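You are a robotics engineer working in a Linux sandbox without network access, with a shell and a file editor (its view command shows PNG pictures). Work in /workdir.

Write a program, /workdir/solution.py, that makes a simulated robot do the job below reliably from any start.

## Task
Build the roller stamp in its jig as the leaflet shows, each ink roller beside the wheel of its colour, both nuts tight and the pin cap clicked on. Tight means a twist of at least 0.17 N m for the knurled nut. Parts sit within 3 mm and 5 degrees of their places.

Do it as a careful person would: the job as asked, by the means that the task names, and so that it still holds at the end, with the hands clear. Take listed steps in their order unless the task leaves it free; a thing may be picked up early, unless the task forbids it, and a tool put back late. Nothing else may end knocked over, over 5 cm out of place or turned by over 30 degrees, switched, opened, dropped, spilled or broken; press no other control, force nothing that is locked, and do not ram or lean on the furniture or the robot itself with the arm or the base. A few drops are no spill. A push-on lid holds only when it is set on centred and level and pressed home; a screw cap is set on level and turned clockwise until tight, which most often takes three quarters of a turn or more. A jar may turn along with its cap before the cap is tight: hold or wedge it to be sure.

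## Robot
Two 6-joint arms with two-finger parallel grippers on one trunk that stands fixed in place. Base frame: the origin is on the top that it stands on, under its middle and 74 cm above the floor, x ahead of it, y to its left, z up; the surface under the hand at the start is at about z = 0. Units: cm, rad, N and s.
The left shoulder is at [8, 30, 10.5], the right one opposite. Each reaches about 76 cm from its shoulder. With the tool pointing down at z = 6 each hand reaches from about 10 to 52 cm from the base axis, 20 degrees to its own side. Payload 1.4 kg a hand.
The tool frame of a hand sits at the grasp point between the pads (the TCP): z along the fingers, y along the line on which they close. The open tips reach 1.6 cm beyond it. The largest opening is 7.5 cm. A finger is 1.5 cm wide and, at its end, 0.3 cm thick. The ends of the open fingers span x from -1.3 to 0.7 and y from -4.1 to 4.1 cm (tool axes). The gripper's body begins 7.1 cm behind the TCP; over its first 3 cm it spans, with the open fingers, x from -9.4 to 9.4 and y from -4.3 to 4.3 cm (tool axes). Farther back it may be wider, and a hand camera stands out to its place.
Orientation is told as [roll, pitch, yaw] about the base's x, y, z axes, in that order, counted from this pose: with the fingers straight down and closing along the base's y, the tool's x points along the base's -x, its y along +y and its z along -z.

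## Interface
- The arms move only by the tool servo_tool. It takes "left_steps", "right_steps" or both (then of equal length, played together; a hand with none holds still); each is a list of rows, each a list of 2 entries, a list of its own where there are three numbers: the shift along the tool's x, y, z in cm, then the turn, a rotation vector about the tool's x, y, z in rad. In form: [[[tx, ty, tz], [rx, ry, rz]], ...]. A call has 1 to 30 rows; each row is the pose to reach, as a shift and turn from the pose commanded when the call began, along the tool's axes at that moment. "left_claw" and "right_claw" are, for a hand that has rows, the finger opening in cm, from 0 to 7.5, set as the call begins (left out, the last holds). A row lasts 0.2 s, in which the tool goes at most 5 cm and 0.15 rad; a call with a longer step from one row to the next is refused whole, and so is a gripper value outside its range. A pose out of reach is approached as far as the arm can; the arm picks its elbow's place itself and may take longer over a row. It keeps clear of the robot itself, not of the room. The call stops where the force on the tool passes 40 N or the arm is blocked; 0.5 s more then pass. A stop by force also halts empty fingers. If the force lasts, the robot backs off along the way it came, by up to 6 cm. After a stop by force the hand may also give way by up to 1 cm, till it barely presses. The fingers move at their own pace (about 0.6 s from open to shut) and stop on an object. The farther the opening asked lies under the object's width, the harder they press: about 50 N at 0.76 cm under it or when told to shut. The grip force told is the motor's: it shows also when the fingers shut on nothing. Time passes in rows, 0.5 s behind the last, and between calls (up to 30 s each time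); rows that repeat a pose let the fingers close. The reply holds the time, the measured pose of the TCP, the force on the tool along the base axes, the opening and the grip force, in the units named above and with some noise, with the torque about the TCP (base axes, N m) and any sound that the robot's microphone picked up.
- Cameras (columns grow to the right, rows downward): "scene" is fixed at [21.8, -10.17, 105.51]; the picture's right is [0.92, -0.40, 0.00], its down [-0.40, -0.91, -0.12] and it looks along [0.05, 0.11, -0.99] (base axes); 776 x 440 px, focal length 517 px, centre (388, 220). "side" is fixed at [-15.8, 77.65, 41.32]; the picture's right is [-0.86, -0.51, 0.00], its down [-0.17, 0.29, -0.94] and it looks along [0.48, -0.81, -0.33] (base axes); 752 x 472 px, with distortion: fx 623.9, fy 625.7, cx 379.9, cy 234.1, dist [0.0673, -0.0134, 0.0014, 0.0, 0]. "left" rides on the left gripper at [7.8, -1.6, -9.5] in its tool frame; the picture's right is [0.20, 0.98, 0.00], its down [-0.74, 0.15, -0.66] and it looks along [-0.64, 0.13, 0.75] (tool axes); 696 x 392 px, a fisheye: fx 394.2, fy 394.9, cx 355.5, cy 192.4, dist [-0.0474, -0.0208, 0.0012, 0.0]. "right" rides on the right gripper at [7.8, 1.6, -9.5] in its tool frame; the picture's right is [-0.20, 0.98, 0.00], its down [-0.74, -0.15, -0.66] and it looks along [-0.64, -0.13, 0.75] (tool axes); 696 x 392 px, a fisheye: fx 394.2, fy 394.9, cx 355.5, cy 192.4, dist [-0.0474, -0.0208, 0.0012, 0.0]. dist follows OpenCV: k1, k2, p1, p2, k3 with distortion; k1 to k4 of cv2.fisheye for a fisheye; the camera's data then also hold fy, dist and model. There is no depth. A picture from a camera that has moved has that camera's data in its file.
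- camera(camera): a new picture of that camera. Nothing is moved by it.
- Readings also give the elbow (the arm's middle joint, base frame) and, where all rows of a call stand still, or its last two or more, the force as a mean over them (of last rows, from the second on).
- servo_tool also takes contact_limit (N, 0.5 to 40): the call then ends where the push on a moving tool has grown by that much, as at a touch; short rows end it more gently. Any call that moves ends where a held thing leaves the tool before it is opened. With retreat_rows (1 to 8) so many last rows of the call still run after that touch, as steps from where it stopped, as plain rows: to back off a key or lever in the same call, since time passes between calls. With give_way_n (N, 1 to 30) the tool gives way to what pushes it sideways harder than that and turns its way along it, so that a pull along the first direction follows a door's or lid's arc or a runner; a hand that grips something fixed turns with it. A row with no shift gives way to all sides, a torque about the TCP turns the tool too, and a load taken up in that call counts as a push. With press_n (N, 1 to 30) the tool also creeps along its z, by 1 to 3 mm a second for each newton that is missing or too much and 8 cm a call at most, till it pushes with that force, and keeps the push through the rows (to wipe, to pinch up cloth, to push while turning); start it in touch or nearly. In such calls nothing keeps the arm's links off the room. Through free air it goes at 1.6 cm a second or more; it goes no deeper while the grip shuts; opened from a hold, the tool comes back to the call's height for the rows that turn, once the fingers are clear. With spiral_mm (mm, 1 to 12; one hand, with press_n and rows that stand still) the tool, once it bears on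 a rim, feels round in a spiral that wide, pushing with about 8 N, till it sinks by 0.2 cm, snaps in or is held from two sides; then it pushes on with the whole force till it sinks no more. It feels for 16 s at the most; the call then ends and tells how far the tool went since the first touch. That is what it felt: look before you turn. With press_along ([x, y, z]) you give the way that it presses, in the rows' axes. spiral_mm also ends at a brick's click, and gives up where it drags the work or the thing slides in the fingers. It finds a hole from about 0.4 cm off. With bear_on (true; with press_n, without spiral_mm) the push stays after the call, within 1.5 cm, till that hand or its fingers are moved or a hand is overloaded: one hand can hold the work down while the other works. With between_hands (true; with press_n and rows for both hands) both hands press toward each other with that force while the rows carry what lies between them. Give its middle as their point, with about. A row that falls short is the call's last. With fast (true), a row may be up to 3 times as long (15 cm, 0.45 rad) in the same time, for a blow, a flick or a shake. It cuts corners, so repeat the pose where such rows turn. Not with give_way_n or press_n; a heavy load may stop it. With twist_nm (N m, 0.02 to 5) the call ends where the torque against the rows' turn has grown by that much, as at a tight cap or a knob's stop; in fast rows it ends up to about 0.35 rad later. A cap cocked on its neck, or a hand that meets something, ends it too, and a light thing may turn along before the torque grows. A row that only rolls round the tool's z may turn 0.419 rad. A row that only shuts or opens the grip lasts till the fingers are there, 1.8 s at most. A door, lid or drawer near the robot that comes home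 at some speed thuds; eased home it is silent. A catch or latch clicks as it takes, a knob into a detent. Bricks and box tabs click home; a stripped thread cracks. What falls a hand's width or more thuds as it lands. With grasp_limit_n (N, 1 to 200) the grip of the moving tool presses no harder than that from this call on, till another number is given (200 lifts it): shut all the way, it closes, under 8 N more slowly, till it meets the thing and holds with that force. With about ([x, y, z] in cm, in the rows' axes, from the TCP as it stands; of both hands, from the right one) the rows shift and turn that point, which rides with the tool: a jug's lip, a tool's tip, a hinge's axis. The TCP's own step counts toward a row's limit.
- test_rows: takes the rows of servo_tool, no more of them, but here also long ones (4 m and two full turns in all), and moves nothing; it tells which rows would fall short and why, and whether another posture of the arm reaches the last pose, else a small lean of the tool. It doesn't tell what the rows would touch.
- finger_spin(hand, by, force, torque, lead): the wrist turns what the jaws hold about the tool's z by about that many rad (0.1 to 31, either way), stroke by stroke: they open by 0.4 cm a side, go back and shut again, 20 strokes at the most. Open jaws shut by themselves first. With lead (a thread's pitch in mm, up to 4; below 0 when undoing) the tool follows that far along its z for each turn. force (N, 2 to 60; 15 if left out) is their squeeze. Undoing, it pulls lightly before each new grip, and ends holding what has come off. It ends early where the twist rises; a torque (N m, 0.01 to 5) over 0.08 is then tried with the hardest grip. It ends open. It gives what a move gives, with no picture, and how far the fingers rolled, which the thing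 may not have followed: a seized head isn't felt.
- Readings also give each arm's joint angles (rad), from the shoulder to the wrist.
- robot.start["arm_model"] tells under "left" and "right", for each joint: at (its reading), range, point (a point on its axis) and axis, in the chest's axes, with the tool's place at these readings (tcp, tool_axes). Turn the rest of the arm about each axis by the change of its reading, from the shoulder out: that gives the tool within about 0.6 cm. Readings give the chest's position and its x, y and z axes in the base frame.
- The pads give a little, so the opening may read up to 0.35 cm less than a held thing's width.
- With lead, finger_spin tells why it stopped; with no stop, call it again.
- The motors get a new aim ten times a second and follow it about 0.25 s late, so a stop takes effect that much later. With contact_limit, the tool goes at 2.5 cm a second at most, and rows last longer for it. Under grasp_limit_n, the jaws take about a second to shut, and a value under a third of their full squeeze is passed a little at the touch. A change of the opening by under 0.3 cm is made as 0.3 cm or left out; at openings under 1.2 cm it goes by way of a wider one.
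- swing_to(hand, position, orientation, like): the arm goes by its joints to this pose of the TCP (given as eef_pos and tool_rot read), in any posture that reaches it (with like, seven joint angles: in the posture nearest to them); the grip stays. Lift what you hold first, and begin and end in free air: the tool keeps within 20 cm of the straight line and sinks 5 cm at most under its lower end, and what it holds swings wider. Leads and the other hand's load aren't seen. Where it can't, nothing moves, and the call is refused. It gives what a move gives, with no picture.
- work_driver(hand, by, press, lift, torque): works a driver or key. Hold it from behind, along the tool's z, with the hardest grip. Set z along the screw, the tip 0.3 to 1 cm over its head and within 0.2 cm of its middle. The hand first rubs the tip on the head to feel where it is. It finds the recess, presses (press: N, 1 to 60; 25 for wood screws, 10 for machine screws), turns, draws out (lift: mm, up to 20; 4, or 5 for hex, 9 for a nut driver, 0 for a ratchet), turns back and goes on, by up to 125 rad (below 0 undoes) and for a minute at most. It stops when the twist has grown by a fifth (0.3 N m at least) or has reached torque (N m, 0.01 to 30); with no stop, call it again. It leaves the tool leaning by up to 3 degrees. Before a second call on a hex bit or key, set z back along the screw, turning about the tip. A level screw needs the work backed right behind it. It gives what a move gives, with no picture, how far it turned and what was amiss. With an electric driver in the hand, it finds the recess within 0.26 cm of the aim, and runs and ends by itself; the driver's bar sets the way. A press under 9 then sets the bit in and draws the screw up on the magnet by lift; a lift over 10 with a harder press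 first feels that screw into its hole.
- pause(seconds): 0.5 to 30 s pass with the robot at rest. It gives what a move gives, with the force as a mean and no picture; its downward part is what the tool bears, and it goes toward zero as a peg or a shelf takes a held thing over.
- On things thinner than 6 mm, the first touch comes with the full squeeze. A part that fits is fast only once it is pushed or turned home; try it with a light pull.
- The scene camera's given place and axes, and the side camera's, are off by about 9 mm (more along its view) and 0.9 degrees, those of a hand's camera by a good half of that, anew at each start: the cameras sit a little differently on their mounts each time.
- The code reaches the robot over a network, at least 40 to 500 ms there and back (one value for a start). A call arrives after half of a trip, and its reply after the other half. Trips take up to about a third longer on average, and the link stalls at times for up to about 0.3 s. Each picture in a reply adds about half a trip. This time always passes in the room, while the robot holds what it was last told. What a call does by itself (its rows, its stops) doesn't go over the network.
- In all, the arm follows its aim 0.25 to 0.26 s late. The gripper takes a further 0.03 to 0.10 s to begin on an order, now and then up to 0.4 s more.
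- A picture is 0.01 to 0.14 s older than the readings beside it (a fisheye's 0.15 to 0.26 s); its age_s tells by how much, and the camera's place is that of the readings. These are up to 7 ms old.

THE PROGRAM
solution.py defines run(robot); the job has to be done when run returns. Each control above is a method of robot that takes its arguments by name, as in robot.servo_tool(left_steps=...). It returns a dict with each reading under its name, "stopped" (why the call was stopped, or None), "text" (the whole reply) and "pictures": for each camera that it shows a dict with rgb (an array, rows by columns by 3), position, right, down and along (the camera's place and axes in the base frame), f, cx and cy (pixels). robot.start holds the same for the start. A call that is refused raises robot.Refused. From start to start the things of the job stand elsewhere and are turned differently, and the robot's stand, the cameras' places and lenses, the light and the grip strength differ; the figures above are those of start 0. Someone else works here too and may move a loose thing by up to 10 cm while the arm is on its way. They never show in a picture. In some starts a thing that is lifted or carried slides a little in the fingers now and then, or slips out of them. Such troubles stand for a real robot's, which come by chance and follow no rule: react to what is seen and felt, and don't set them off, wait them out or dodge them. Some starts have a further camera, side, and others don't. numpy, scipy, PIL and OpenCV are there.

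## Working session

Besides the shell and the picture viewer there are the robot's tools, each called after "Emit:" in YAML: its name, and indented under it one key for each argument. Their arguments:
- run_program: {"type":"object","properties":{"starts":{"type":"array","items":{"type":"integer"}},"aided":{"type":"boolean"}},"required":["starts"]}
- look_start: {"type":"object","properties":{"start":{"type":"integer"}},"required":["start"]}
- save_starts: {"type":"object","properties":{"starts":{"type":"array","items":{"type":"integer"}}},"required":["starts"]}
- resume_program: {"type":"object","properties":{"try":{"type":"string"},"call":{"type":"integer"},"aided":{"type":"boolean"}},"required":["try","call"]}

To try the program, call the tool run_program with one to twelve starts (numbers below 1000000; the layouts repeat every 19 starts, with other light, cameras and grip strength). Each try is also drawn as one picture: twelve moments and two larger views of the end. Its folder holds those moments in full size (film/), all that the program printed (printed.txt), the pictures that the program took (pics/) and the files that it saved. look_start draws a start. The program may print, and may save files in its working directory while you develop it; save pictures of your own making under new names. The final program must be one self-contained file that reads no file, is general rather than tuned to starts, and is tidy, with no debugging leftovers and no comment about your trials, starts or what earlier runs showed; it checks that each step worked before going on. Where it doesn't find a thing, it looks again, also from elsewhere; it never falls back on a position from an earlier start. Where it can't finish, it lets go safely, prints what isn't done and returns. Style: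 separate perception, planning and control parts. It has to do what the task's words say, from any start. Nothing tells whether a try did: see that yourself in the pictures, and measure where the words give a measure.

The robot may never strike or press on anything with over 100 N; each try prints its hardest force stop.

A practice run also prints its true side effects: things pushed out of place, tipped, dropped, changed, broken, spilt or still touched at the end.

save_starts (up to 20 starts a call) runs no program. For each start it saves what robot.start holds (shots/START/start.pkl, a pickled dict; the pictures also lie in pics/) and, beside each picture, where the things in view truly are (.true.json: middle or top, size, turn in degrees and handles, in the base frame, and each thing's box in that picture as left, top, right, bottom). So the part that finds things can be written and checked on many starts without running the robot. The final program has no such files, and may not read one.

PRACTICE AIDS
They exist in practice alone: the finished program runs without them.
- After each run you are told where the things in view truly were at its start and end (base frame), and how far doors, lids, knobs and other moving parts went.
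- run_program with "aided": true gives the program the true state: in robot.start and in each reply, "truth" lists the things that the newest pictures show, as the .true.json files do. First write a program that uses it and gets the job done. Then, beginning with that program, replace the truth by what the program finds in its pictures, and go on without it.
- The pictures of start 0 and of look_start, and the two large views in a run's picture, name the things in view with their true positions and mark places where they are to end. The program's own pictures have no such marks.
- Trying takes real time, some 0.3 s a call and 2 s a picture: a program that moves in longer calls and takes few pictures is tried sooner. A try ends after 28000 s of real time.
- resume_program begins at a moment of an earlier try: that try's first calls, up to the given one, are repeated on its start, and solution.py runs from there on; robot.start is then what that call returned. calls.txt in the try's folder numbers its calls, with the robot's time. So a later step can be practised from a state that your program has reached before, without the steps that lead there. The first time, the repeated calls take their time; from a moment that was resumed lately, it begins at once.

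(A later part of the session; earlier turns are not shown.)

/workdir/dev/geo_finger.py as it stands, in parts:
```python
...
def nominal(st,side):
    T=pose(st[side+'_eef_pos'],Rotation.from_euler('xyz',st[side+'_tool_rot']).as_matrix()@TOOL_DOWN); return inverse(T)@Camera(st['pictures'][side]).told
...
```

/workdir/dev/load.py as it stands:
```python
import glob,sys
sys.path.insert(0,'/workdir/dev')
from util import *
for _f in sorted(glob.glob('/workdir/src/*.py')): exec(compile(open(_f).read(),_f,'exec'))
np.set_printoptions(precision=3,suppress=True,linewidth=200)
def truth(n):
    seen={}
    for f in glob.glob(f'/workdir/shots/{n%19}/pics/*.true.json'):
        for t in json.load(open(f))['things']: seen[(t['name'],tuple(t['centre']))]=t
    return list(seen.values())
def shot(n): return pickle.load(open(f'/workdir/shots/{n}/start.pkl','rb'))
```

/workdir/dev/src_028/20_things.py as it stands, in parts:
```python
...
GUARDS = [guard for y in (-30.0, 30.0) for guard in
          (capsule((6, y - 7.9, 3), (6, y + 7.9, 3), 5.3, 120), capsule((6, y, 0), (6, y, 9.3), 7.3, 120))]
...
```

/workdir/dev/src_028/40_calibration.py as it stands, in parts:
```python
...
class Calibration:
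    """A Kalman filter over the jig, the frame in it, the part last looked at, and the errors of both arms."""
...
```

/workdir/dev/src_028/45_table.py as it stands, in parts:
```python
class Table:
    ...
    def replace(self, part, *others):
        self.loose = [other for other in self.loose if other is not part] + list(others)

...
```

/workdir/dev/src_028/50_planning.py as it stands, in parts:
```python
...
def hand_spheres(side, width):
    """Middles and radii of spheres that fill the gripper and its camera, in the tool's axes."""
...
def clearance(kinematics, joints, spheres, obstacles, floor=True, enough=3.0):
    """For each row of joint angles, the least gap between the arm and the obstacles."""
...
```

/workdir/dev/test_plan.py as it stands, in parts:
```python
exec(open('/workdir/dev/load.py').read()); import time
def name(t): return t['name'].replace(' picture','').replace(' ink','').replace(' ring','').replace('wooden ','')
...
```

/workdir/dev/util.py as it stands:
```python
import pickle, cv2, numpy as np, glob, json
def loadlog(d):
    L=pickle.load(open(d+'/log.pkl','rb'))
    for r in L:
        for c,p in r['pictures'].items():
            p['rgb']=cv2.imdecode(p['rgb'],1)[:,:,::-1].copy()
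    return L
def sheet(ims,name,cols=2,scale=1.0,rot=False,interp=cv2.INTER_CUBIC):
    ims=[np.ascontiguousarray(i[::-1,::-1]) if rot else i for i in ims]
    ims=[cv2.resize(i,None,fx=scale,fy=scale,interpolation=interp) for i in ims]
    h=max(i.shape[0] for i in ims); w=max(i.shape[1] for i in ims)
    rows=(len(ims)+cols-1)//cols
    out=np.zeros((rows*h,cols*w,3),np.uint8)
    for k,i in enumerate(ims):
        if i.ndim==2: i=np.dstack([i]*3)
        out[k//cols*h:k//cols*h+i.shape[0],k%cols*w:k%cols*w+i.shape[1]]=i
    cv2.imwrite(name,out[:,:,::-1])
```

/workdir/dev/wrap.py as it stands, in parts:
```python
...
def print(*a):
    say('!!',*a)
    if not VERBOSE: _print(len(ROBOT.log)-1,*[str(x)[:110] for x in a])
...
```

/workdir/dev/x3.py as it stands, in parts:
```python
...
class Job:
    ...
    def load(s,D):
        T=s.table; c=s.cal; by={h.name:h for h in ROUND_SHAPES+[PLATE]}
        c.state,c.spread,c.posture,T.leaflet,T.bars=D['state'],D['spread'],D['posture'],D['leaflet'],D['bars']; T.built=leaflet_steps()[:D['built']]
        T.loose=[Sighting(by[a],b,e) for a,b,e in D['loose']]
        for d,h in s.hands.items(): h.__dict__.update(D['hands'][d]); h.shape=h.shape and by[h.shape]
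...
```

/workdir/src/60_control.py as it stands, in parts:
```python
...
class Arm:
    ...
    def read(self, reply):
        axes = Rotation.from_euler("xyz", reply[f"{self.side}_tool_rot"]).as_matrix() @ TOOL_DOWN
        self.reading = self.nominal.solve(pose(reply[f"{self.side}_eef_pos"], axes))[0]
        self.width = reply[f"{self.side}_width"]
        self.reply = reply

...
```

View /tmp/a.png

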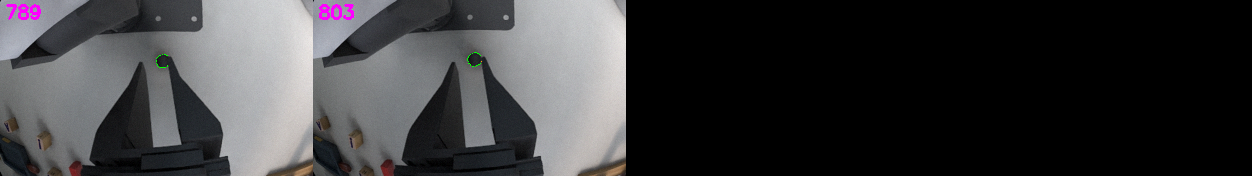

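```bash
cd /workdir && ls runs/01[789]_start8/*.pkl; cat > /tmp/p.py <<'EOF'
exec(open('/workdir/dev/load.py').read()); import re
s=shot(8); cal=Calibration(s)
P=pickle.load(open(sorted(glob.glob('/workdir/runs/01[789]_start8/probe.pkl'))[-1],'rb'))
print(len(P))
from collections import defaultdict
D=defaultdict(list)
for side,kind,x,y,tilt,yaw,qs,t in P:
    if kind!='new': continue
    m=re.search(r'row ([\d, ]+)\(',t); rows=[int(a) for a in m.group(1).replace(',',' ').split()] if m else []
    n=len(qs); first=min([r for r in rows if r>n-9],default=n+1); zok=6-(first-1-(n-8))  # lowest ok rise
    K=cal.nominal[side]; g=clearance(K,qs[-3:-2],hand_spheres(side,2.1),GUARDS,floor=False)[0]
    D[(side,x,y)].append('t%.1f y%.1f z%d g%.1f%s'%(tilt,yaw,zok,g,'' if 'body' in t or not rows else '*'))
for k,v in D.items():
    if k[1:] in ((5.7,-18.1),(12.8,-24.4),(9.9,-18.4)): print(k,len(v),' | '.join(v))
EOF
python /tmp/p.py
```

```text
runs/018_start8/probe.pkl
runs/019_start8/probe.pkl
324
('left', 5.7, -18.1) 4 t-0.6 y0.3 z7 g-2.0* | t0.6 y-2.8 z7 g-3.0* | t0.6 y-2.4 z7 g-2.9* | t0.6 y-2.1 z7 g-2.6*
('left', 9.9, -18.4) 15 t-0.6 y0.3 z-2 g-0.0 | t-0.6 y0.7 z-2 g0.4 | t-0.3 y0.3 z7 g-0.2* | t-0.3 y0.7 z7 g-0.6* | t0.3 y-2.4 z7 g-1.9* | t0.3 y-2.1 z7 g-2.1* | t0.3 y-1.7 z7 g-2.4* | t0.3 y-1.4 z7 g-2.2* | t0.3 y-1.0 z7 g-1.8* | t0.3 y-0.7 z7 g-1.9* | t0.6 y-2.8 z3 g-1.0 | t0.6 y-2.4 z-2 g-0.6 | t0.6 y-2.1 z-2 g-0.9 | t0.6 y-1.7 z3 g-1.3 | t0.6 y-1.4 z7 g-1.6*
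('left', 12.8, -24.4) 2 t-0.6 y0.7 z-2 g0.5 | t0.6 y-2.1 z7 g-1.2*
('right', 5.7, -18.1) 13 t-0.6 y0.3 z7 g-2.0 | t-0.6 y0.7 z7 g-1.5 | t-0.6 y1.0 z6 g-1.1 | t-0.6 y1.4 z6 g-0.7 | t-0.6 y2.8 z7 g-1.8 | t-0.3 y0.7 z6 g-2.1 | t-0.3 y1.0 z6 g-1.6 | t-0.3 y1.4 z6 g-1.2 | t-0.3 y2.4 z7 g-1.9 | t0.0 y0.7 z6 g-2.9 | t0.0 y1.0 z6 g-2.4 | t0.0 y2.4 z6 g-2.7 | t0.3 y1.0 z6 g-3.4
('right', 9.9, -18.4) 18 t-0.6 y0.3 z-2 g-0.0 | t-0.6 y0.7 z-2 g0.4 | t-0.6 y1.0 z-2 g0.2 | t-0.6 y1.4 z-2 g-0.2 | t-0.3 y0.3 z-2 g-0.2 | t-0.3 y0.7 z-2 g0.2 | t-0.3 y1.0 z-2 g-0.1 | t-0.3 y1.4 z2 g-0.6 | t-0.3 y1.7 z6 g-1.0 | t-0.3 y2.1 z6 g-1.5 | t0.0 y-2.8 z7 g-3.7 | t0.0 y0.3 z-2 g-0.8 | t0.0 y0.7 z-2 g-0.8 | t0.0 y2.1 z6 g-1.9 | t0.3 y-3.1 z5 g-2.3 | t0.3 y0.3 z4 g-1.8 | t0.3 y0.7 z2 g-1.5 | t0.6 y0.3 z5 g-3.0
('right', 12.8, -24.4) 16 t-0.6 y-1.0 z7 g-1.7 | t-0.6 y-0.7 z-2 g0.0 | t-0.6 y-0.3 z-2 g0.3 | t-0.6 y0.0 z-2 g0.5 | t-0.6 y0.3 z-2 g0.8 | t-0.6 y0.7 z0 g0.5 | t-0.6 y1.0 z2 g-0.0 | t-0.6 y1.4 z3 g-0.5 | t-0.6 y1.7 z6 g-1.8 | t-0.3 y-0.7 z7 g-1.2 | t-0.3 y-0.3 z-2 g0.2 | t-0.3 y0.0 z-2 g-0.7 | t-0.3 y2.1 z7 g-3.1 | t0.0 y-0.3 z7 g-1.9 | t0.0 y0.0 z6 g-1.7 | t0.0 y1.7 z7 g-1.9
```

```bash
cd /workdir && grep -vE "near" runs/028_start10/lines.txt | awk '$1>=140 && $1<=262' | cut -c1-125 | tr -s ' '
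```

```text
 140 307 take green wheel left tilt 0.00 yaw 0.35 [20.03 25.02] score 0.95 cost 0.66
 143 316 part 0.94/145 x2 0 
 146 320 part 0.88/162 x2 0 
 147 323 slide take err [-0.17 0.06 -0.05] z 1.68
 149 326 slide take err [ 0.11 -0.1 0.08] z 4.81
 150 326 load 0.91/179 x2 0 
 150 326 held shift [-0.03 0. -0.01] turn [-0. -0.01 0. ] w 4.75
 153 334 load 0.88/179 x2 0 
 153 334 held shift [-0.02 -0. -0.01] turn [-0. -0.01 -0. ] w 4.75
 153 334 jig 0.89/360 x2 0 
 155 337 hover [ 0.02 -0.02 0.39] beside (0, 0, 0) release 0.00
 156 340 slide thread err [-0.11 -0.07 0.59] z 13.37
 157 343 slide mount err [ 0.01 -0.01 -0.1 ] z 7.38
 159 346 slide mount err [0.1 0. 0.21] z 9.03
 160 346 jig 0.85/609 x2 3 
 161 348 presence 0.57
 161 348 == 6 mounting the spacer
 164 355 take spacer left tilt 0.60 yaw -2.97 [7.91 0.4 ] score 0.82 cost 3.20
 168 374 part 1.00/50 x2 0 
 171 378 part 1.00/51 x2 0 
 174 383 slide take err [-0.1 0.14 0.18] z 1.94
 177 387 slide take err [ 0.05 -0.33 0.34] z 5.10
 178 387 load 0.00/0 x2 0 LOW
 178 387 load 0.00/0 x2 0 LOW
 178 387 !! mounting the spacer: the spacer does not sit in the fingers as it should
 178 387 set_down [7.76 0.24]
 181 392 slide set_down err [-0.05 0.1 0. ] z 1.95
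 186 408 == 6 mounting the spacer
 187 408 take spacer left tilt 0.32 yaw -0.17 [41.02 17.61] score 0.82 cost 3.20
 190 419 part 0.70/60 x2 0 
 190 419 !! mounting the spacer: the spacer is not where it was seen
 192 426 == 6 mounting the spacer
 204 454 take spacer right tilt 0.60 yaw -3.14 [7.74 0.51] score 0.76 cost 3.43
 208 468 part 1.00/54 x2 0 
 211 471 part 1.00/49 x2 0 
 214 476 slide take err [-0.06 -0.01 0.13] z 1.89
 217 480 slide take err [0.08 0.32 0.34] z 5.11
 218 480 load 0.00/0 x2 0 LOW
 218 480 load 0.00/0 x2 0 LOW
 218 480 !! mounting the spacer: the spacer does not sit in the fingers as it should
 218 480 set_down [7.65 1.06]
 221 486 slide set_down err [-0.06 0.1 0.03] z 1.89
 226 502 == 6 mounting the spacer
 236 519 take spacer left tilt -0.50 yaw 0.35 [7.6 0.8] score 0.75 cost 5.69
 239 532 part 1.00/57 x2 0 
 242 535 part 1.00/65 x2 0 
 243 538 slide take err [-0.12 0.1 0.18] z 1.84
 246 542 slide take err [ 0.06 -0.18 0.25] z 4.92
 247 542 load 0.88/56 x2 2 
 247 542 held shift [0.17 0.01 0.05] turn [-0. 0. -0.] w 1.97
 250 549 load 1.00/45 x2 0 
 250 549 held shift [-0.01 0.01 0.02] turn [-0. -0. -0.] w 1.97
 250 549 jig 0.91/412 x2 2 
 254 555 hover [-0.04 -0.05 0.36] beside (0, 0, 0) release 0.00
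 255 557 slide thread err [-0.02 -0.01 0.07] z 12.96
 256 560 slide mount err [ 0.04 -0.08 0.08] z 8.88
 258 562 slide mount err [ 0.17 -0.13 0.37] z 10.66
 259 562 jig 0.85/526 x2 2 
 260 565 presence 0.65
 260 565 == 7 mounting the blue wheel
```

View /workdir/runs/028_start10/film.png

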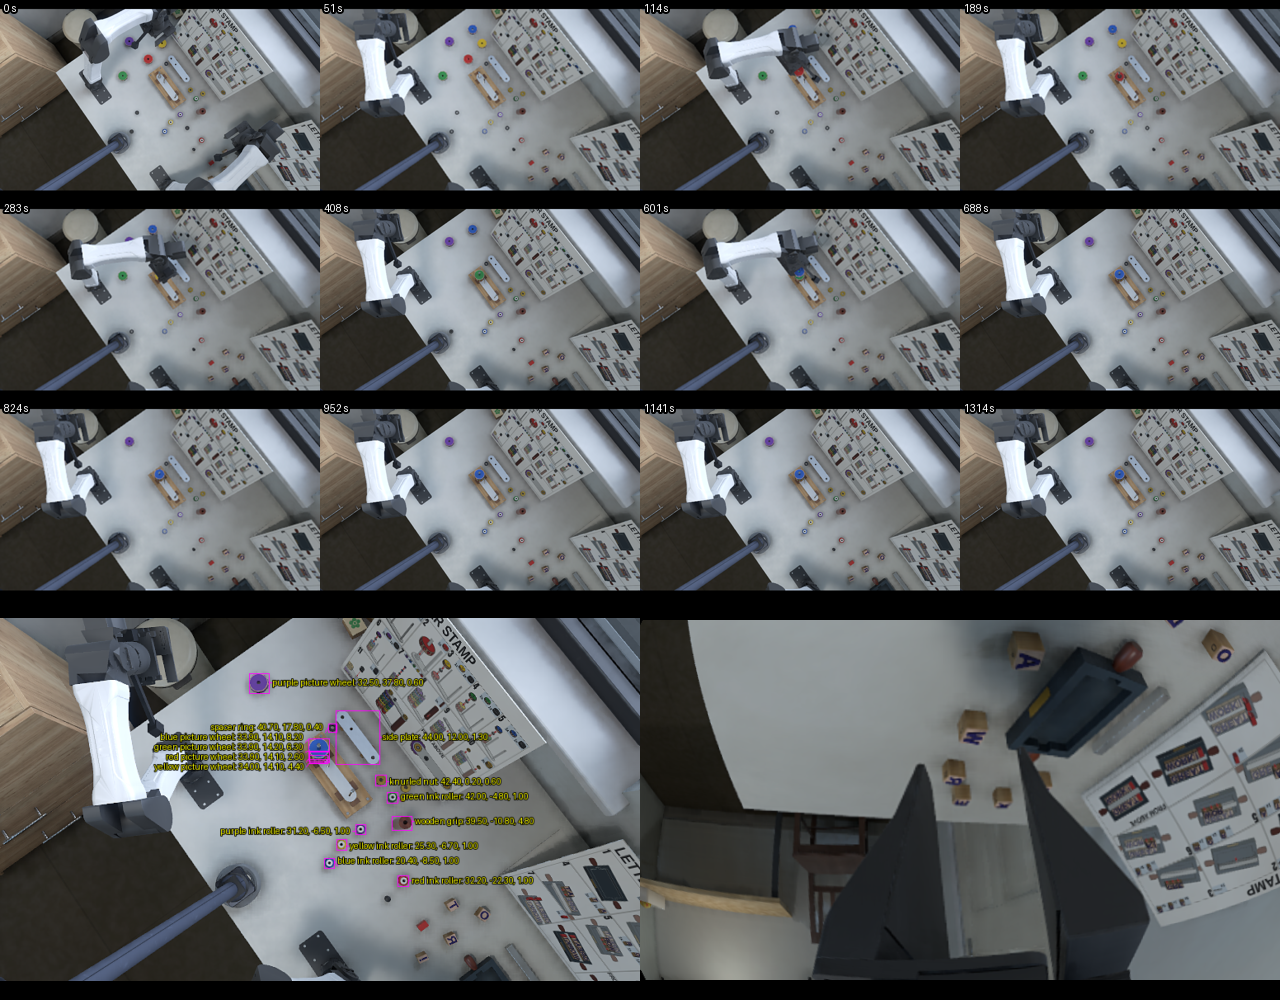

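```bash
cd /workdir; ls; wc -l src/*.py; ls dev runs | head -120
```

```text
build.py
dev
pics
runs
shots
solution.py
src
start0
   14 src/00_header.py
  187 src/10_geometry.py
   74 src/15_solids.py
  190 src/20_things.py
  179 src/30_edges.py
  232 src/35_finding.py
  146 src/40_calibration.py
   78 src/45_table.py
  281 src/50_planning.py
  104 src/60_control.py
  353 src/65_hand.py
  156 src/70_job.py
 1994 total
dev:
base.py
calls.py
e1.py
e2.py
e3.py
fitk.py
fitk2.py
fitk3.py
gauge.py
geo_all.py
geo_finger.py
geo_jig.py
geo_parts.py
geo_rods.py
geofit.py
goq.py
joints.py
kin.py
landmarks.py
lines.sh
load.py
logging_robot.py
mkresume.py
nutlib.py
probe.py
r3.py
r4.py
r5.py
r6.py
r7.py
replay.py
resume_data.py
runs.py
sfm.py
sfm_poses.pkl
show.py
src_016
src_028
src_old
stats.py
stiff.py
sub.py
test_cal.py
test_find.py
test_plan.py
util.py
views5.py
viz.py
worlds.pkl
wrap.py
x1.py
x2.py
x3.py
zoom.py

runs:
002_start15
003_start15
004_start15
005_start15
005_start4
006_start15
007_start15
007_start4
008_start15
009_start15
010_start0
010_start1
010_start15
010_start2
011_start15
012_start15
013_start15
014_start15
015_start0
015_start18
016_start0
016_start1
016_start10
016_start11
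016_start13
016_start14
016_start18
016_start2
016_start3
016_start5
016_start6
016_start8
017_start8
018_start8
019_start8
020_start3
021_start3
022_start3
023_start3
024_start3
025_start3
026_start3
027_start3
028_start0
028_start1
028_start10
028_start11
028_start12
028_start13
028_start2
028_start4
028_start5
028_start6
028_start7
028_start9
```

```bash
cd /workdir; cat src/70_job.py
```

```text
# ======================================================================================
# The job
# ======================================================================================

class Job:
    """Goes through the leaflet's steps; after a mishap it withdraws, looks again and tries anew."""

    TRIES = 10

    def __init__(self, robot):
        self.robot = robot
        self.calibration = Calibration(robot.start)
        self.table = Table(self.calibration)
        self.hands = {side: Hand(robot, side, self.table) for side in SIDES}
        self.scene_pose = None
        self.unsure = False

    def use(self, side=None):
        """Parks the other hand, or both."""
        for hand in self.hands.values():
            if hand.side != side:
                hand.park()
        return self.hands.get(side)

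    def arm_solids(self):
        return [solid for hand in self.hands.values() for solid in arm_solids(hand.kinematics, hand.joints)]

    def scene_view(self):
        self.use()
        view = View(self.robot.camera(camera="scene")["pictures"]["scene"])
        view.pose = view.pose if self.scene_pose is None else self.scene_pose
        return view

    def hand_views(self, plan):
        """Each hand with its pictures from the tool poses that plan(hand) gives."""
        for hand in self.hands.values():
            for tool in plan(hand):
                self.use(hand.side).land(tool, 7.5)
                yield hand, hand.look()

    def lookouts(self):
        return self.hand_views(lambda hand: plan_lookouts(hand.kinematics, hand.side, self.table.obstacles(hand.side)))

    def jig_views(self):
        return self.hand_views(lambda hand: plan_jig_views(hand.kinematics, hand.side, self.calibration.jig(),
                                                           self.table.obstacles(hand.side)))

    def get_bearings(self):
        """Finds the jig, and measures the hands and all cameras against it."""
        for hand in self.hands.values():
            hand.fold()
        scene = self.scene_view()
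        views = chain([scene], (view for _, view in self.lookouts()))
        rough = next((jig for jig in map(find_jig, views) if jig is not None), None)
        if rough is None:
            raise Mishap("the jig is nowhere to be seen")
        self.calibration.expect_jig(rough)
        self.map_table(scene)
        measured = 0
        for hand, view in self.jig_views():
            measured += hand.measure_jig(view)
            if measured == 2:
                self.calibration.orient_jig(view, hand.beside_jig(view))
        if measured < 2:
            raise Mishap("the jig can't be measured")
        self.scene_pose = scene.pose = fit_camera(scene, moved(BOARD + FRAME, self.calibration.frame()))
        self.use()
        self.map_table(scene)

    def map_table(self, scene):
        self.table.leaflet, self.table.bars, self.table.loose = find_leaflet(scene, self.calibration.jig()), None, []
        self.table.survey(scene, self.arm_solids())

    def look_for(self, shapes):
        """Looks round the table with the hands until parts of these shapes are found."""
        if set(shapes) & set(self.table.missing()):
            for hand, view in self.lookouts():
                self.table.survey(view, hand.own_solids(view))
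                if not set(shapes) & set(self.table.missing()):
                    break

    def is_mounted(self, step):
        for hand, view in self.jig_views():
            hand.measure_jig(view)
            verdict = hand.judge(view, step)
            if verdict is not None:
                return verdict
        return None

    def fetch(self, step):
        """The hand that has taken the step's part, in a grasp with which it can mount it."""
        for _ in range(3):
            scene = self.scene_view()
            self.table.survey(scene, self.arm_solids())
            self.look_for([step.shape])
            pick, way = Planner(self.table, step).choose(plan_spots(self.table, scene, step.shape))
            if pick is None:
                break
            hand = self.use(pick.side)
            hand.take(pick)
            if way is None:
                return hand
            hand.set_down(way)
        raise Mishap(f"no {step.shape.name} can be taken to its rod")

    def mount(self, step):
        if not (self.unsure and self.is_mounted(step)):
            self.unsure = False
            hand = self.fetch(step)
            self.unsure = True
            if not hand.mount(step) and self.is_mounted(step) is False:
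                raise Mishap(f"the {step.shape.name} is not in its place")
        self.unsure = False
        self.table.built.append(step)

    def tighten(self, step):
        side, tilt = Planner(self.table, step).regrasp()
        self.use(side).tighten(step, tilt)

    def click(self, step):
        side, tilt = Planner(self.table, step).regrasp()
        self.use(side).click(step, tilt)

    def tasks(self):
        """What there is to do, each with its name."""
        tasks = [("finding the jig", self.get_bearings)]
        for step in STEPS:
            tasks.append((f"mounting the {step.shape.name}", partial(self.mount, step)))
            if step.shape is NUT:
                tasks.append(("tightening the nut", partial(self.tighten, step)))
        return tasks + [("clicking on the pin cap", partial(self.click, STEPS[-1]))]

    def withdraw(self):
        """Whether both hands got clear and empty."""
        return all([self.attempt(f"withdrawing the {hand.side} hand", hand.withdraw, lambda: True) for hand in self.hands.values()])

    def attempt(self, name, task, recover):
        """Whether a task gets done, with a recovery after each mishap."""
        for _ in range(self.TRIES):
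            try:
                task()
                return True
            except Mishap as mishap:
                print(f"{name}: {mishap}")
                if not recover():
                    break
        return False


def run(robot):
    job = Job(robot)
    tasks = job.tasks()
    while tasks and job.attempt(*tasks[0], job.withdraw):
        del tasks[0]
    job.withdraw()
    print("Not done: " + ", ".join(name for name, _ in tasks) if tasks else "The stamp is built.")
```

```bash
cd /workdir; cat src/65_hand.py
```

```text
# ======================================================================================
# Control: what a hand does with the parts
# ======================================================================================

class Hand(Arm):
    """An arm that knows the table: it travels round things, lands exactly and measures what it sees."""

    STIFFNESS = np.array([60.0, 60.0, 60.0, 40.0, 10.0, 10.0])
    FULL_GRIP, FIRM_GRIP, LIGHT_GRIP = 200, 42, 10
    SNUG, TIGHT = 0.12, 0.27

    # Where to aim beside a rod, in turn, while a part doesn't go on: x, y and (for the plate) yaw.
    SEARCH = ((0, 0, 0), (0, 0, 0), (0.13, 0, 0), (-0.13, 0, 0), (0, 0.13, 0.012), (0, -0.13, -0.012))

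    def __init__(self, robot, side, table):
        super().__init__(robot, side, table.calibration)
        self.table = table
        self.mount_views = 0
        self.shape = self.held = self.origin = None
        self.way_out = None
        self.on_rod = False
        self.torques = []

    # ---- Moving ----

    def joints_for(self, tool):
        return self.kinematics.solve(tool)[0]

    def travel(self, joints, width=None):
        spheres = hand_spheres(self.side, round(max(self.width, width or 0.0), 1))
        if self.shape:
            spheres = np.vstack([spheres, load_spheres(self.shape, self.held)])
        self.follow(route(self.kinematics, self.joints, joints, spheres, self.table.obstacles(self.side)), width, rest=0)

    def fold(self):
        """Goes to the parking place without knowing the table: up, in, and round at that height."""
        raised = self.joints + [0, -0.35, 0, 0, 0, 0]
        corners = [self.joints, raised, np.r_[raised[0], PARKED[1:]], PARKED]
        self.follow(joint_path(corners))
        self.anchor()

    def park(self):
        if np.abs(self.joints - PARKED).max() > 0.1:
            self.travel(PARKED)
            self.anchor()

    def slide(self, tool, pace=0.8, rest=1):
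        """Goes straight to a pose, by `pace` cm a row."""
        shift = (self.tool - tool)[:3, 3]
        shares = np.linspace(1, 0, int(np.linalg.norm(shift) / pace) + 2)[1:]
        self.follow(self.joints_for(np.array([shifted(tool, shift * share) for share in shares])), rest=rest)

    def land(self, tool, width=None):
        """Comes down to a pose with every joint already moving the way that it goes on from there."""
        joints = self.joints_for(tool)
        onward = joints - self.joints_for(shifted(tool, UP * 0.8))
        way = np.where(np.abs(onward) > 0.002, np.sign(onward), 1.0)
        start = joints - way * np.maximum(np.abs(onward), 0.012)
        if np.abs(start - self.joints).max() > 0.06:
            self.travel(start, width)
        else:
            self.follow([start], width, rest=0)
        self.follow(np.linspace(start, joints, 3)[1:])
        if np.linalg.norm((self.tool - tool)[:3, 3]) > 1.2:
            raise Mishap(f"something holds up the {self.side} hand")
        self.command = self.command + 0.6 * np.clip(self.joints - joints, -0.01, 0.01)

    def rise(self):
        """Goes back up from between the things that it has reached into."""
        way_out, self.way_out = self.way_out, None
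        if way_out is not None:
            self.slide(way_out, 1.2, rest=0)

    # ---- Looking ----

    def look(self):
        view = super().look()
        if self.mount_views < 4 and self.shape is None and self.way_out is None:
            self.mount_views += self.calibration.learn_mount(view)
        return view

    def own_solids(self, view):
        """The fingers, and what they hold, in the base frame as a picture of this hand has them."""
        solids = finger_solids(self.width) + (moved(self.shape.solids, self.held) if self.shape else [])
        return moved(solids, view.pose @ inverse(self.calibration.mount(self.side)), False)

    def beside_jig(self, view):
        """What may hide the jig or show behind it, in the camera's axes."""
        return moved(self.own_solids(view) + self.table.fixtures() + self.table.hulls(), inverse(view.pose))

    def measure_jig(self, view, step=None):
        """Whether the stamp shows as it should; with a step, the height of that part is measured too."""
        return self.calibration.learn_jig(view, self.table.stamp(step), self.beside_jig(view), step)

    def measure_part(self, view, part, least=0.55):
        """The part in its exact place; None if its outline doesn't show where it's expected."""
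        around = self.own_solids(view) + self.table.structures() + self.table.hulls([part])
        exact = self.calibration.learn_part(view, part, moved(around, inverse(view.pose)), least)
        if exact is None:
            return None
        self.table.replace(part, part := part._replace(pose=exact))
        return part

    def measure_load(self, view):
        """Finds how the load sits in the fingers, and that it still does."""
        if not self.holds():
            raise Mishap(f"the {self.shape.name} is not in the fingers")
        mount = self.calibration.mount(self.side)
        around = moved(self.table.structures() + self.table.hulls(), inverse(view.pose))
        held, support = fit_load(view, self.shape, self.held, mount, moved(finger_solids(self.width), inverse(mount)) + around)
        if support < 0.4:
            raise Mishap(f"the {self.shape.name} does not sit in the fingers as it should")
        self.held = held

    def holds(self):
        return self.shape is not None and -0.45 < self.width - 2 * self.shape.radius < 0.25

    def judge(self, view, step):
        """Whether a picture shows the step's part on its rod; None if it can't tell."""
        solids = moved(step.shape.mounted, self.calibration.frame() @ pose((0, step.y, step.rest)))
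        gain = presence(view, solids, self.own_solids(view) + self.table.structures() + self.table.hulls())
        return None if gain is None or abs(gain) < 0.1 else bool(gain > 0)

    # ---- Taking parts and setting them down ----

    def confirm(self, part):
        """The part as a close look finds it."""
        view = self.look()
        seen = self.table.survey(view, self.own_solids(view))
        near = [other for other in self.table.parts(part.shape) if apart(other.pose, part.pose) < 2.0]
        best = max(near, key=self.table.credit, default=part)
        exact = self.measure_part(view, best, 0.55 if part.shape is PLATE or any(best is other for other in seen) else 0.72)
        if exact is None:
            self.table.doubted.append(part)
            raise Mishap(f"the {part.shape.name} is not where it was seen")
        return exact

    def take(self, pick):
        shape, clear, tried = pick.part.shape, headroom(pick.part.shape), list(self.table.tried)
        self.table.tried.append(pick)
        self.land(plan_first_look(self.kinematics, pick, self.table.obstacles(self.side)), pick.opening)
        part = self.confirm(pick.part)
        picks = plan_picks(self.kinematics, self.side, pick.tilt, part, self.table.obstacles(self.side, [part]), tried)
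        if not picks:
            raise Mishap(f"there is no room to take the {shape.name}")
        self.table.tried[-1] = pick = min(picks, key=lambda other: other.cost + 5 * abs(wrap(other.yaw - pick.yaw)))
        self.land(shifted(grasp(part, pick.tilt, pick.yaw), UP * (clear + 0.6)), pick.opening)
        part = self.measure_part(self.look(), part) or part
        tool = grasp(part, pick.tilt, pick.yaw)
        if apart(tool, self.tool) > 0.08:
            self.land(shifted(tool, UP * (clear + 0.6)))
        self.way_out = shifted(tool, UP * (clear + 1.4))
        self.slide(tool, 0.5, rest=2)
        short = (self.tool - tool)[2, 3]
        if short > 0.5:
            raise Mishap(f"the fingers met something beside the {shape.name}")
        if short > 0.12:
            self.send([self.aim(self.joints_for(shifted(tool, -UP * 0.6 * short)), self.way)] * 2)
        self.grip(0.0, grasp_limit_n=self.FULL_GRIP)
        self.shape, self.held = shape, inverse(self.tool) @ part.pose
        self.held[1, 3] = 0.0
        if not self.holds():
            self.release()
            raise Mishap(f"the fingers did not close on the {shape.name}")
        self.table.replace(part)
        self.table.taken += 1
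        self.origin = pick._replace(part=part)
        self.slide(shifted(tool, UP * 3.0), 1.0)
        self.way_out = None
        self.measure_load(self.look())

    def release(self):
        self.grip(2 * self.shape.radius + 0.8)
        self.shape, self.on_rod = None, False

    def set_down(self, way):
        """Stands the load on the table, as the reverse of a pick."""
        axes = grasp(way.part, way.tilt, way.yaw)[:3, :3] @ self.held[:3, :3]
        tool = flat_pose(*way.part.pose[:2, 3], heading(axes), way.part.pose[2, 3]) @ inverse(self.held)
        self.land(shifted(tool, UP * 3.0))
        self.way_out = shifted(tool, UP * (headroom(self.shape) + 1.5))
        self.slide(tool, 0.5, rest=2)
        self.release()
        self.table.loose.append(way.part)
        self.rise()

    def withdraw(self):
        """Lets go of what it holds where that is safe, and parks."""
        if self.holds() and not self.on_rod:
            self.rise()
            self.set_down(self.origin)
        if self.shape or self.width < 1.0 or self.reply[f"{self.side}_grip_force"] > 2.0:
            self.grip(max(self.width + 0.8, 3.0))
        self.shape, self.on_rod = None, False
        self.rise()
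        self.park()

    # ---- Working at the rods ----

    def over(self, step, yaw, height, beside=(0, 0, 0), held=None):
        """The tool's pose for a part at a height on its rod."""
        x, y, turn = beside
        return self.calibration.frame() @ flat_pose(x, step.y + y, yaw + turn, height) @ inverse(self.held if held is None else held)

    def load_offset(self, step):
        """Where the load is, from the top of its rod."""
        return apply(inverse(self.calibration.frame()), (self.tool @ self.held)[:3, 3]) - [0, step.y, step.top]

    def choose_place(self, step):
        places = plan_places(self.kinematics, self.side, inverse(self.held), step, self.calibration.frame(),
                             self.table.obstacles(self.side))
        if not places:
            raise Mishap(f"the {step.shape.name} can't be brought to its rod in this grasp")
        return places[0]

    def hover(self, step, place, beside):
        """Brings the load just over its rod, as exactly as the camera tells."""
        for aside in (beside, (-0.7, 0.7, 0), (-0.7, -0.7, 0)):
            self.land(self.over(step, place.yaw, step.top + 1.0 + 0.2 * step.shape.height, aside))
            view = self.look()
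            self.measure_load(view)
            if self.measure_jig(view):
                break
        else:
            raise Mishap("the stamp does not show as it should")
        for _ in range(3):
            self.land(self.over(step, place.yaw, step.top + 0.4, beside))
            if np.linalg.norm(self.load_offset(step)[:2] - beside[:2]) < 0.07:
                break

    def thread(self, step):
        """Brings the load onto its rod, and returns the way that it's placed."""
        place = self.choose_place(step)
        depth = 0.3 if step.shape is NUT else min(1.2, step.top - step.seat + 0.1)
        for beside in self.SEARCH:
            self.hover(step, place, beside)
            self.way_out = self.over(step, place.yaw, step.top + 1.5)
            self.slide(self.over(step, place.yaw, step.top - depth, beside), 0.3, rest=2)
            self.calibration.expect_frame_moved()
            if step.shape is NUT or self.load_offset(step)[2] < -0.5 * depth:
                self.on_rod = True
                return place
            self.rise()
        raise Mishap(f"the {step.shape.name} does not go onto its rod")

    def mount(self, step):
        """Puts the load on its rod and lets go; tells whether a picture shows it there (None: unsure)."""
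        place = self.thread(step)
        if step.shape is NUT:
            self.pinch(NUT, self.LIGHT_GRIP)
            self.turn(step, (place.yaw, place.yaw - place.sweep), step.top - 0.3)
            place = place._replace(yaw=place.yaw - place.sweep)
        elif step.shape is not CAP:
            self.slide(self.over(step, place.yaw, place.release + 0.05), 0.7, rest=2)
        self.way_out = self.over(step, place.yaw, step.top + 1.5)
        self.release()
        self.slide(shifted(self.tool, UP * 1.5), 1.0)
        view = self.look()
        self.measure_jig(view, step)
        self.rise()
        return self.judge(view, step)

    def turn(self, step, corners, height=None, rest=1):
        """Swings the tool round a rod, from yaw to yaw."""
        yaws = joint_path(np.array(corners)[:, None], 0.12)[:, 0]
        self.follow(self.joints_for(np.array([self.over(step, yaw, height or step.seat) for yaw in yaws])), rest=rest)

    def straddle(self, step, tilt, margin):
        """Brings the open fingers round a part that is on its rod."""
        self.held = inverse(shifted(hold(step.shape, tilt, 0.0), UP * 0.08))
        place = self.choose_place(step)
        self.land(self.over(step, place.yaw, step.top + 1.5), 2 * (step.shape.radius + margin))
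        if not self.measure_jig(self.look(), step):
            raise Mishap("the stamp does not show as it should")
        self.land(self.over(step, place.yaw, step.top + 1.2))
        self.way_out = self.over(step, place.yaw, step.top + 1.5)
        self.slide(self.over(step, place.yaw, step.seat), 0.5)
        return place

    def nudge(self, step, yaw, by):
        """Turns clockwise by a little and returns the twist against that (N m): what the last joint feels
        beyond what it usually does."""
        self.turn(step, (yaw, yaw - by), rest=2)
        along = self.tool[:3, 2]
        self.torques.append(along @ self.reply[f"{self.side}_torque"] / along[2])
        return self.torques[-1] - np.percentile(self.torques, 40)

    def pinch(self, shape, force):
        """Grips a part on its rod. The fingers aren't told to shut, as they would flick away a part that slips."""
        self.grip(2 * shape.radius - 0.8, grasp_limit_n=force)
        if abs(self.width - 2 * shape.radius) > 0.45:
            raise Mishap(f"the {shape.name} is not on its rod")

    def wrench(self, step, yaw, end):
        """One stroke with a firm grip; returns the yaw reached and whether the nut is tight. A seated nut creeps
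        out of pads that slip round it, so the steps are short and the grip is renewed while the nut resists."""
        self.pinch(NUT, self.FIRM_GRIP)
        twist, strained = 0.0, 0
        while twist < self.SNUG and yaw > end + 0.4:
            yaw, twist = yaw - 0.14, self.nudge(step, yaw, 0.14)
        while (strained or twist >= self.SNUG) and twist < self.TIGHT and yaw > end + 0.05:
            if (strained := strained + 1) % 5 == 0:
                self.grip(2 * NUT.radius + 0.8)
                self.pinch(NUT, self.FIRM_GRIP)
            yaw, twist = yaw - 0.05, self.nudge(step, yaw, 0.05)
        return yaw, twist >= self.TIGHT

    def tighten(self, step, tilt):
        """Runs a nut down stroke by stroke; while it's far from its seat with a light grip, which also rights it."""
        place = self.straddle(step, tilt, 0.9)
        start, end, opening = place.yaw - 0.08, place.yaw - place.sweep, 2 * NUT.radius + 1.2
        loose = (self.calibration.part_height() - step.seat - 0.27) * 2 * np.pi / THREAD_PITCH
        level, turned, self.torques = self.over(step, start, step.seat)[2, 3], 0.0, []
        for k in range(4):
            self.nudge(step, place.yaw - 0.02 * k, 0.02)
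        while True:
            if turned + start - end < loose:
                self.pinch(NUT, self.LIGHT_GRIP)
                self.turn(step, (start, yaw := end))
            else:
                yaw, tight = self.wrench(step, start, end)
                if tight:
                    break
            if (turned := turned + start - yaw) > 50:
                raise Mishap("the nut does not get tight")
            self.grip(opening)
            self.turn(step, (yaw, place.yaw, start))
            self.held = self.held @ pose(UP * 0.5 * min(self.tool[2, 3] - level + 0.05, 0.0))
        self.send([self.reading] * 2)
        self.grip(opening)
        self.way_out = shifted(self.tool, UP * 2.2)
        self.rise()
        self.calibration.expect_frame_moved()
        if self.measure_jig(self.look(), step) and self.calibration.part_height() > step.seat + 0.3:
            raise Mishap("the nut has stuck above the side plate")

    def click(self, step, tilt):
        """Pushes the cap straight down, harder and harder, until it's heard to snap."""
        self.straddle(step, tilt, 0.4)
        self.pinch(CAP, self.FULL_GRIP)
        base, heard = self.command, ""
        lever = jacobian(lambda joints: (self.kinematics.forward(joints) @ self.held)[2, 3] / 100, self.joints)
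        for force in range(6, 34, 3):
            pushing = base - lever * force / self.STIFFNESS
            self.send([*np.linspace(self.command, pushing, 3)[1:], pushing, pushing])
            heard = self.reply.get("heard") or ""
            if "snap" in heard:
                break
        self.send(np.linspace(self.command, base, 6)[1:])
        self.grip(2 * CAP.radius + 0.8)
        self.rise()
        if "snap" not in heard:
            raise Mishap("the pin cap does not click on")
```

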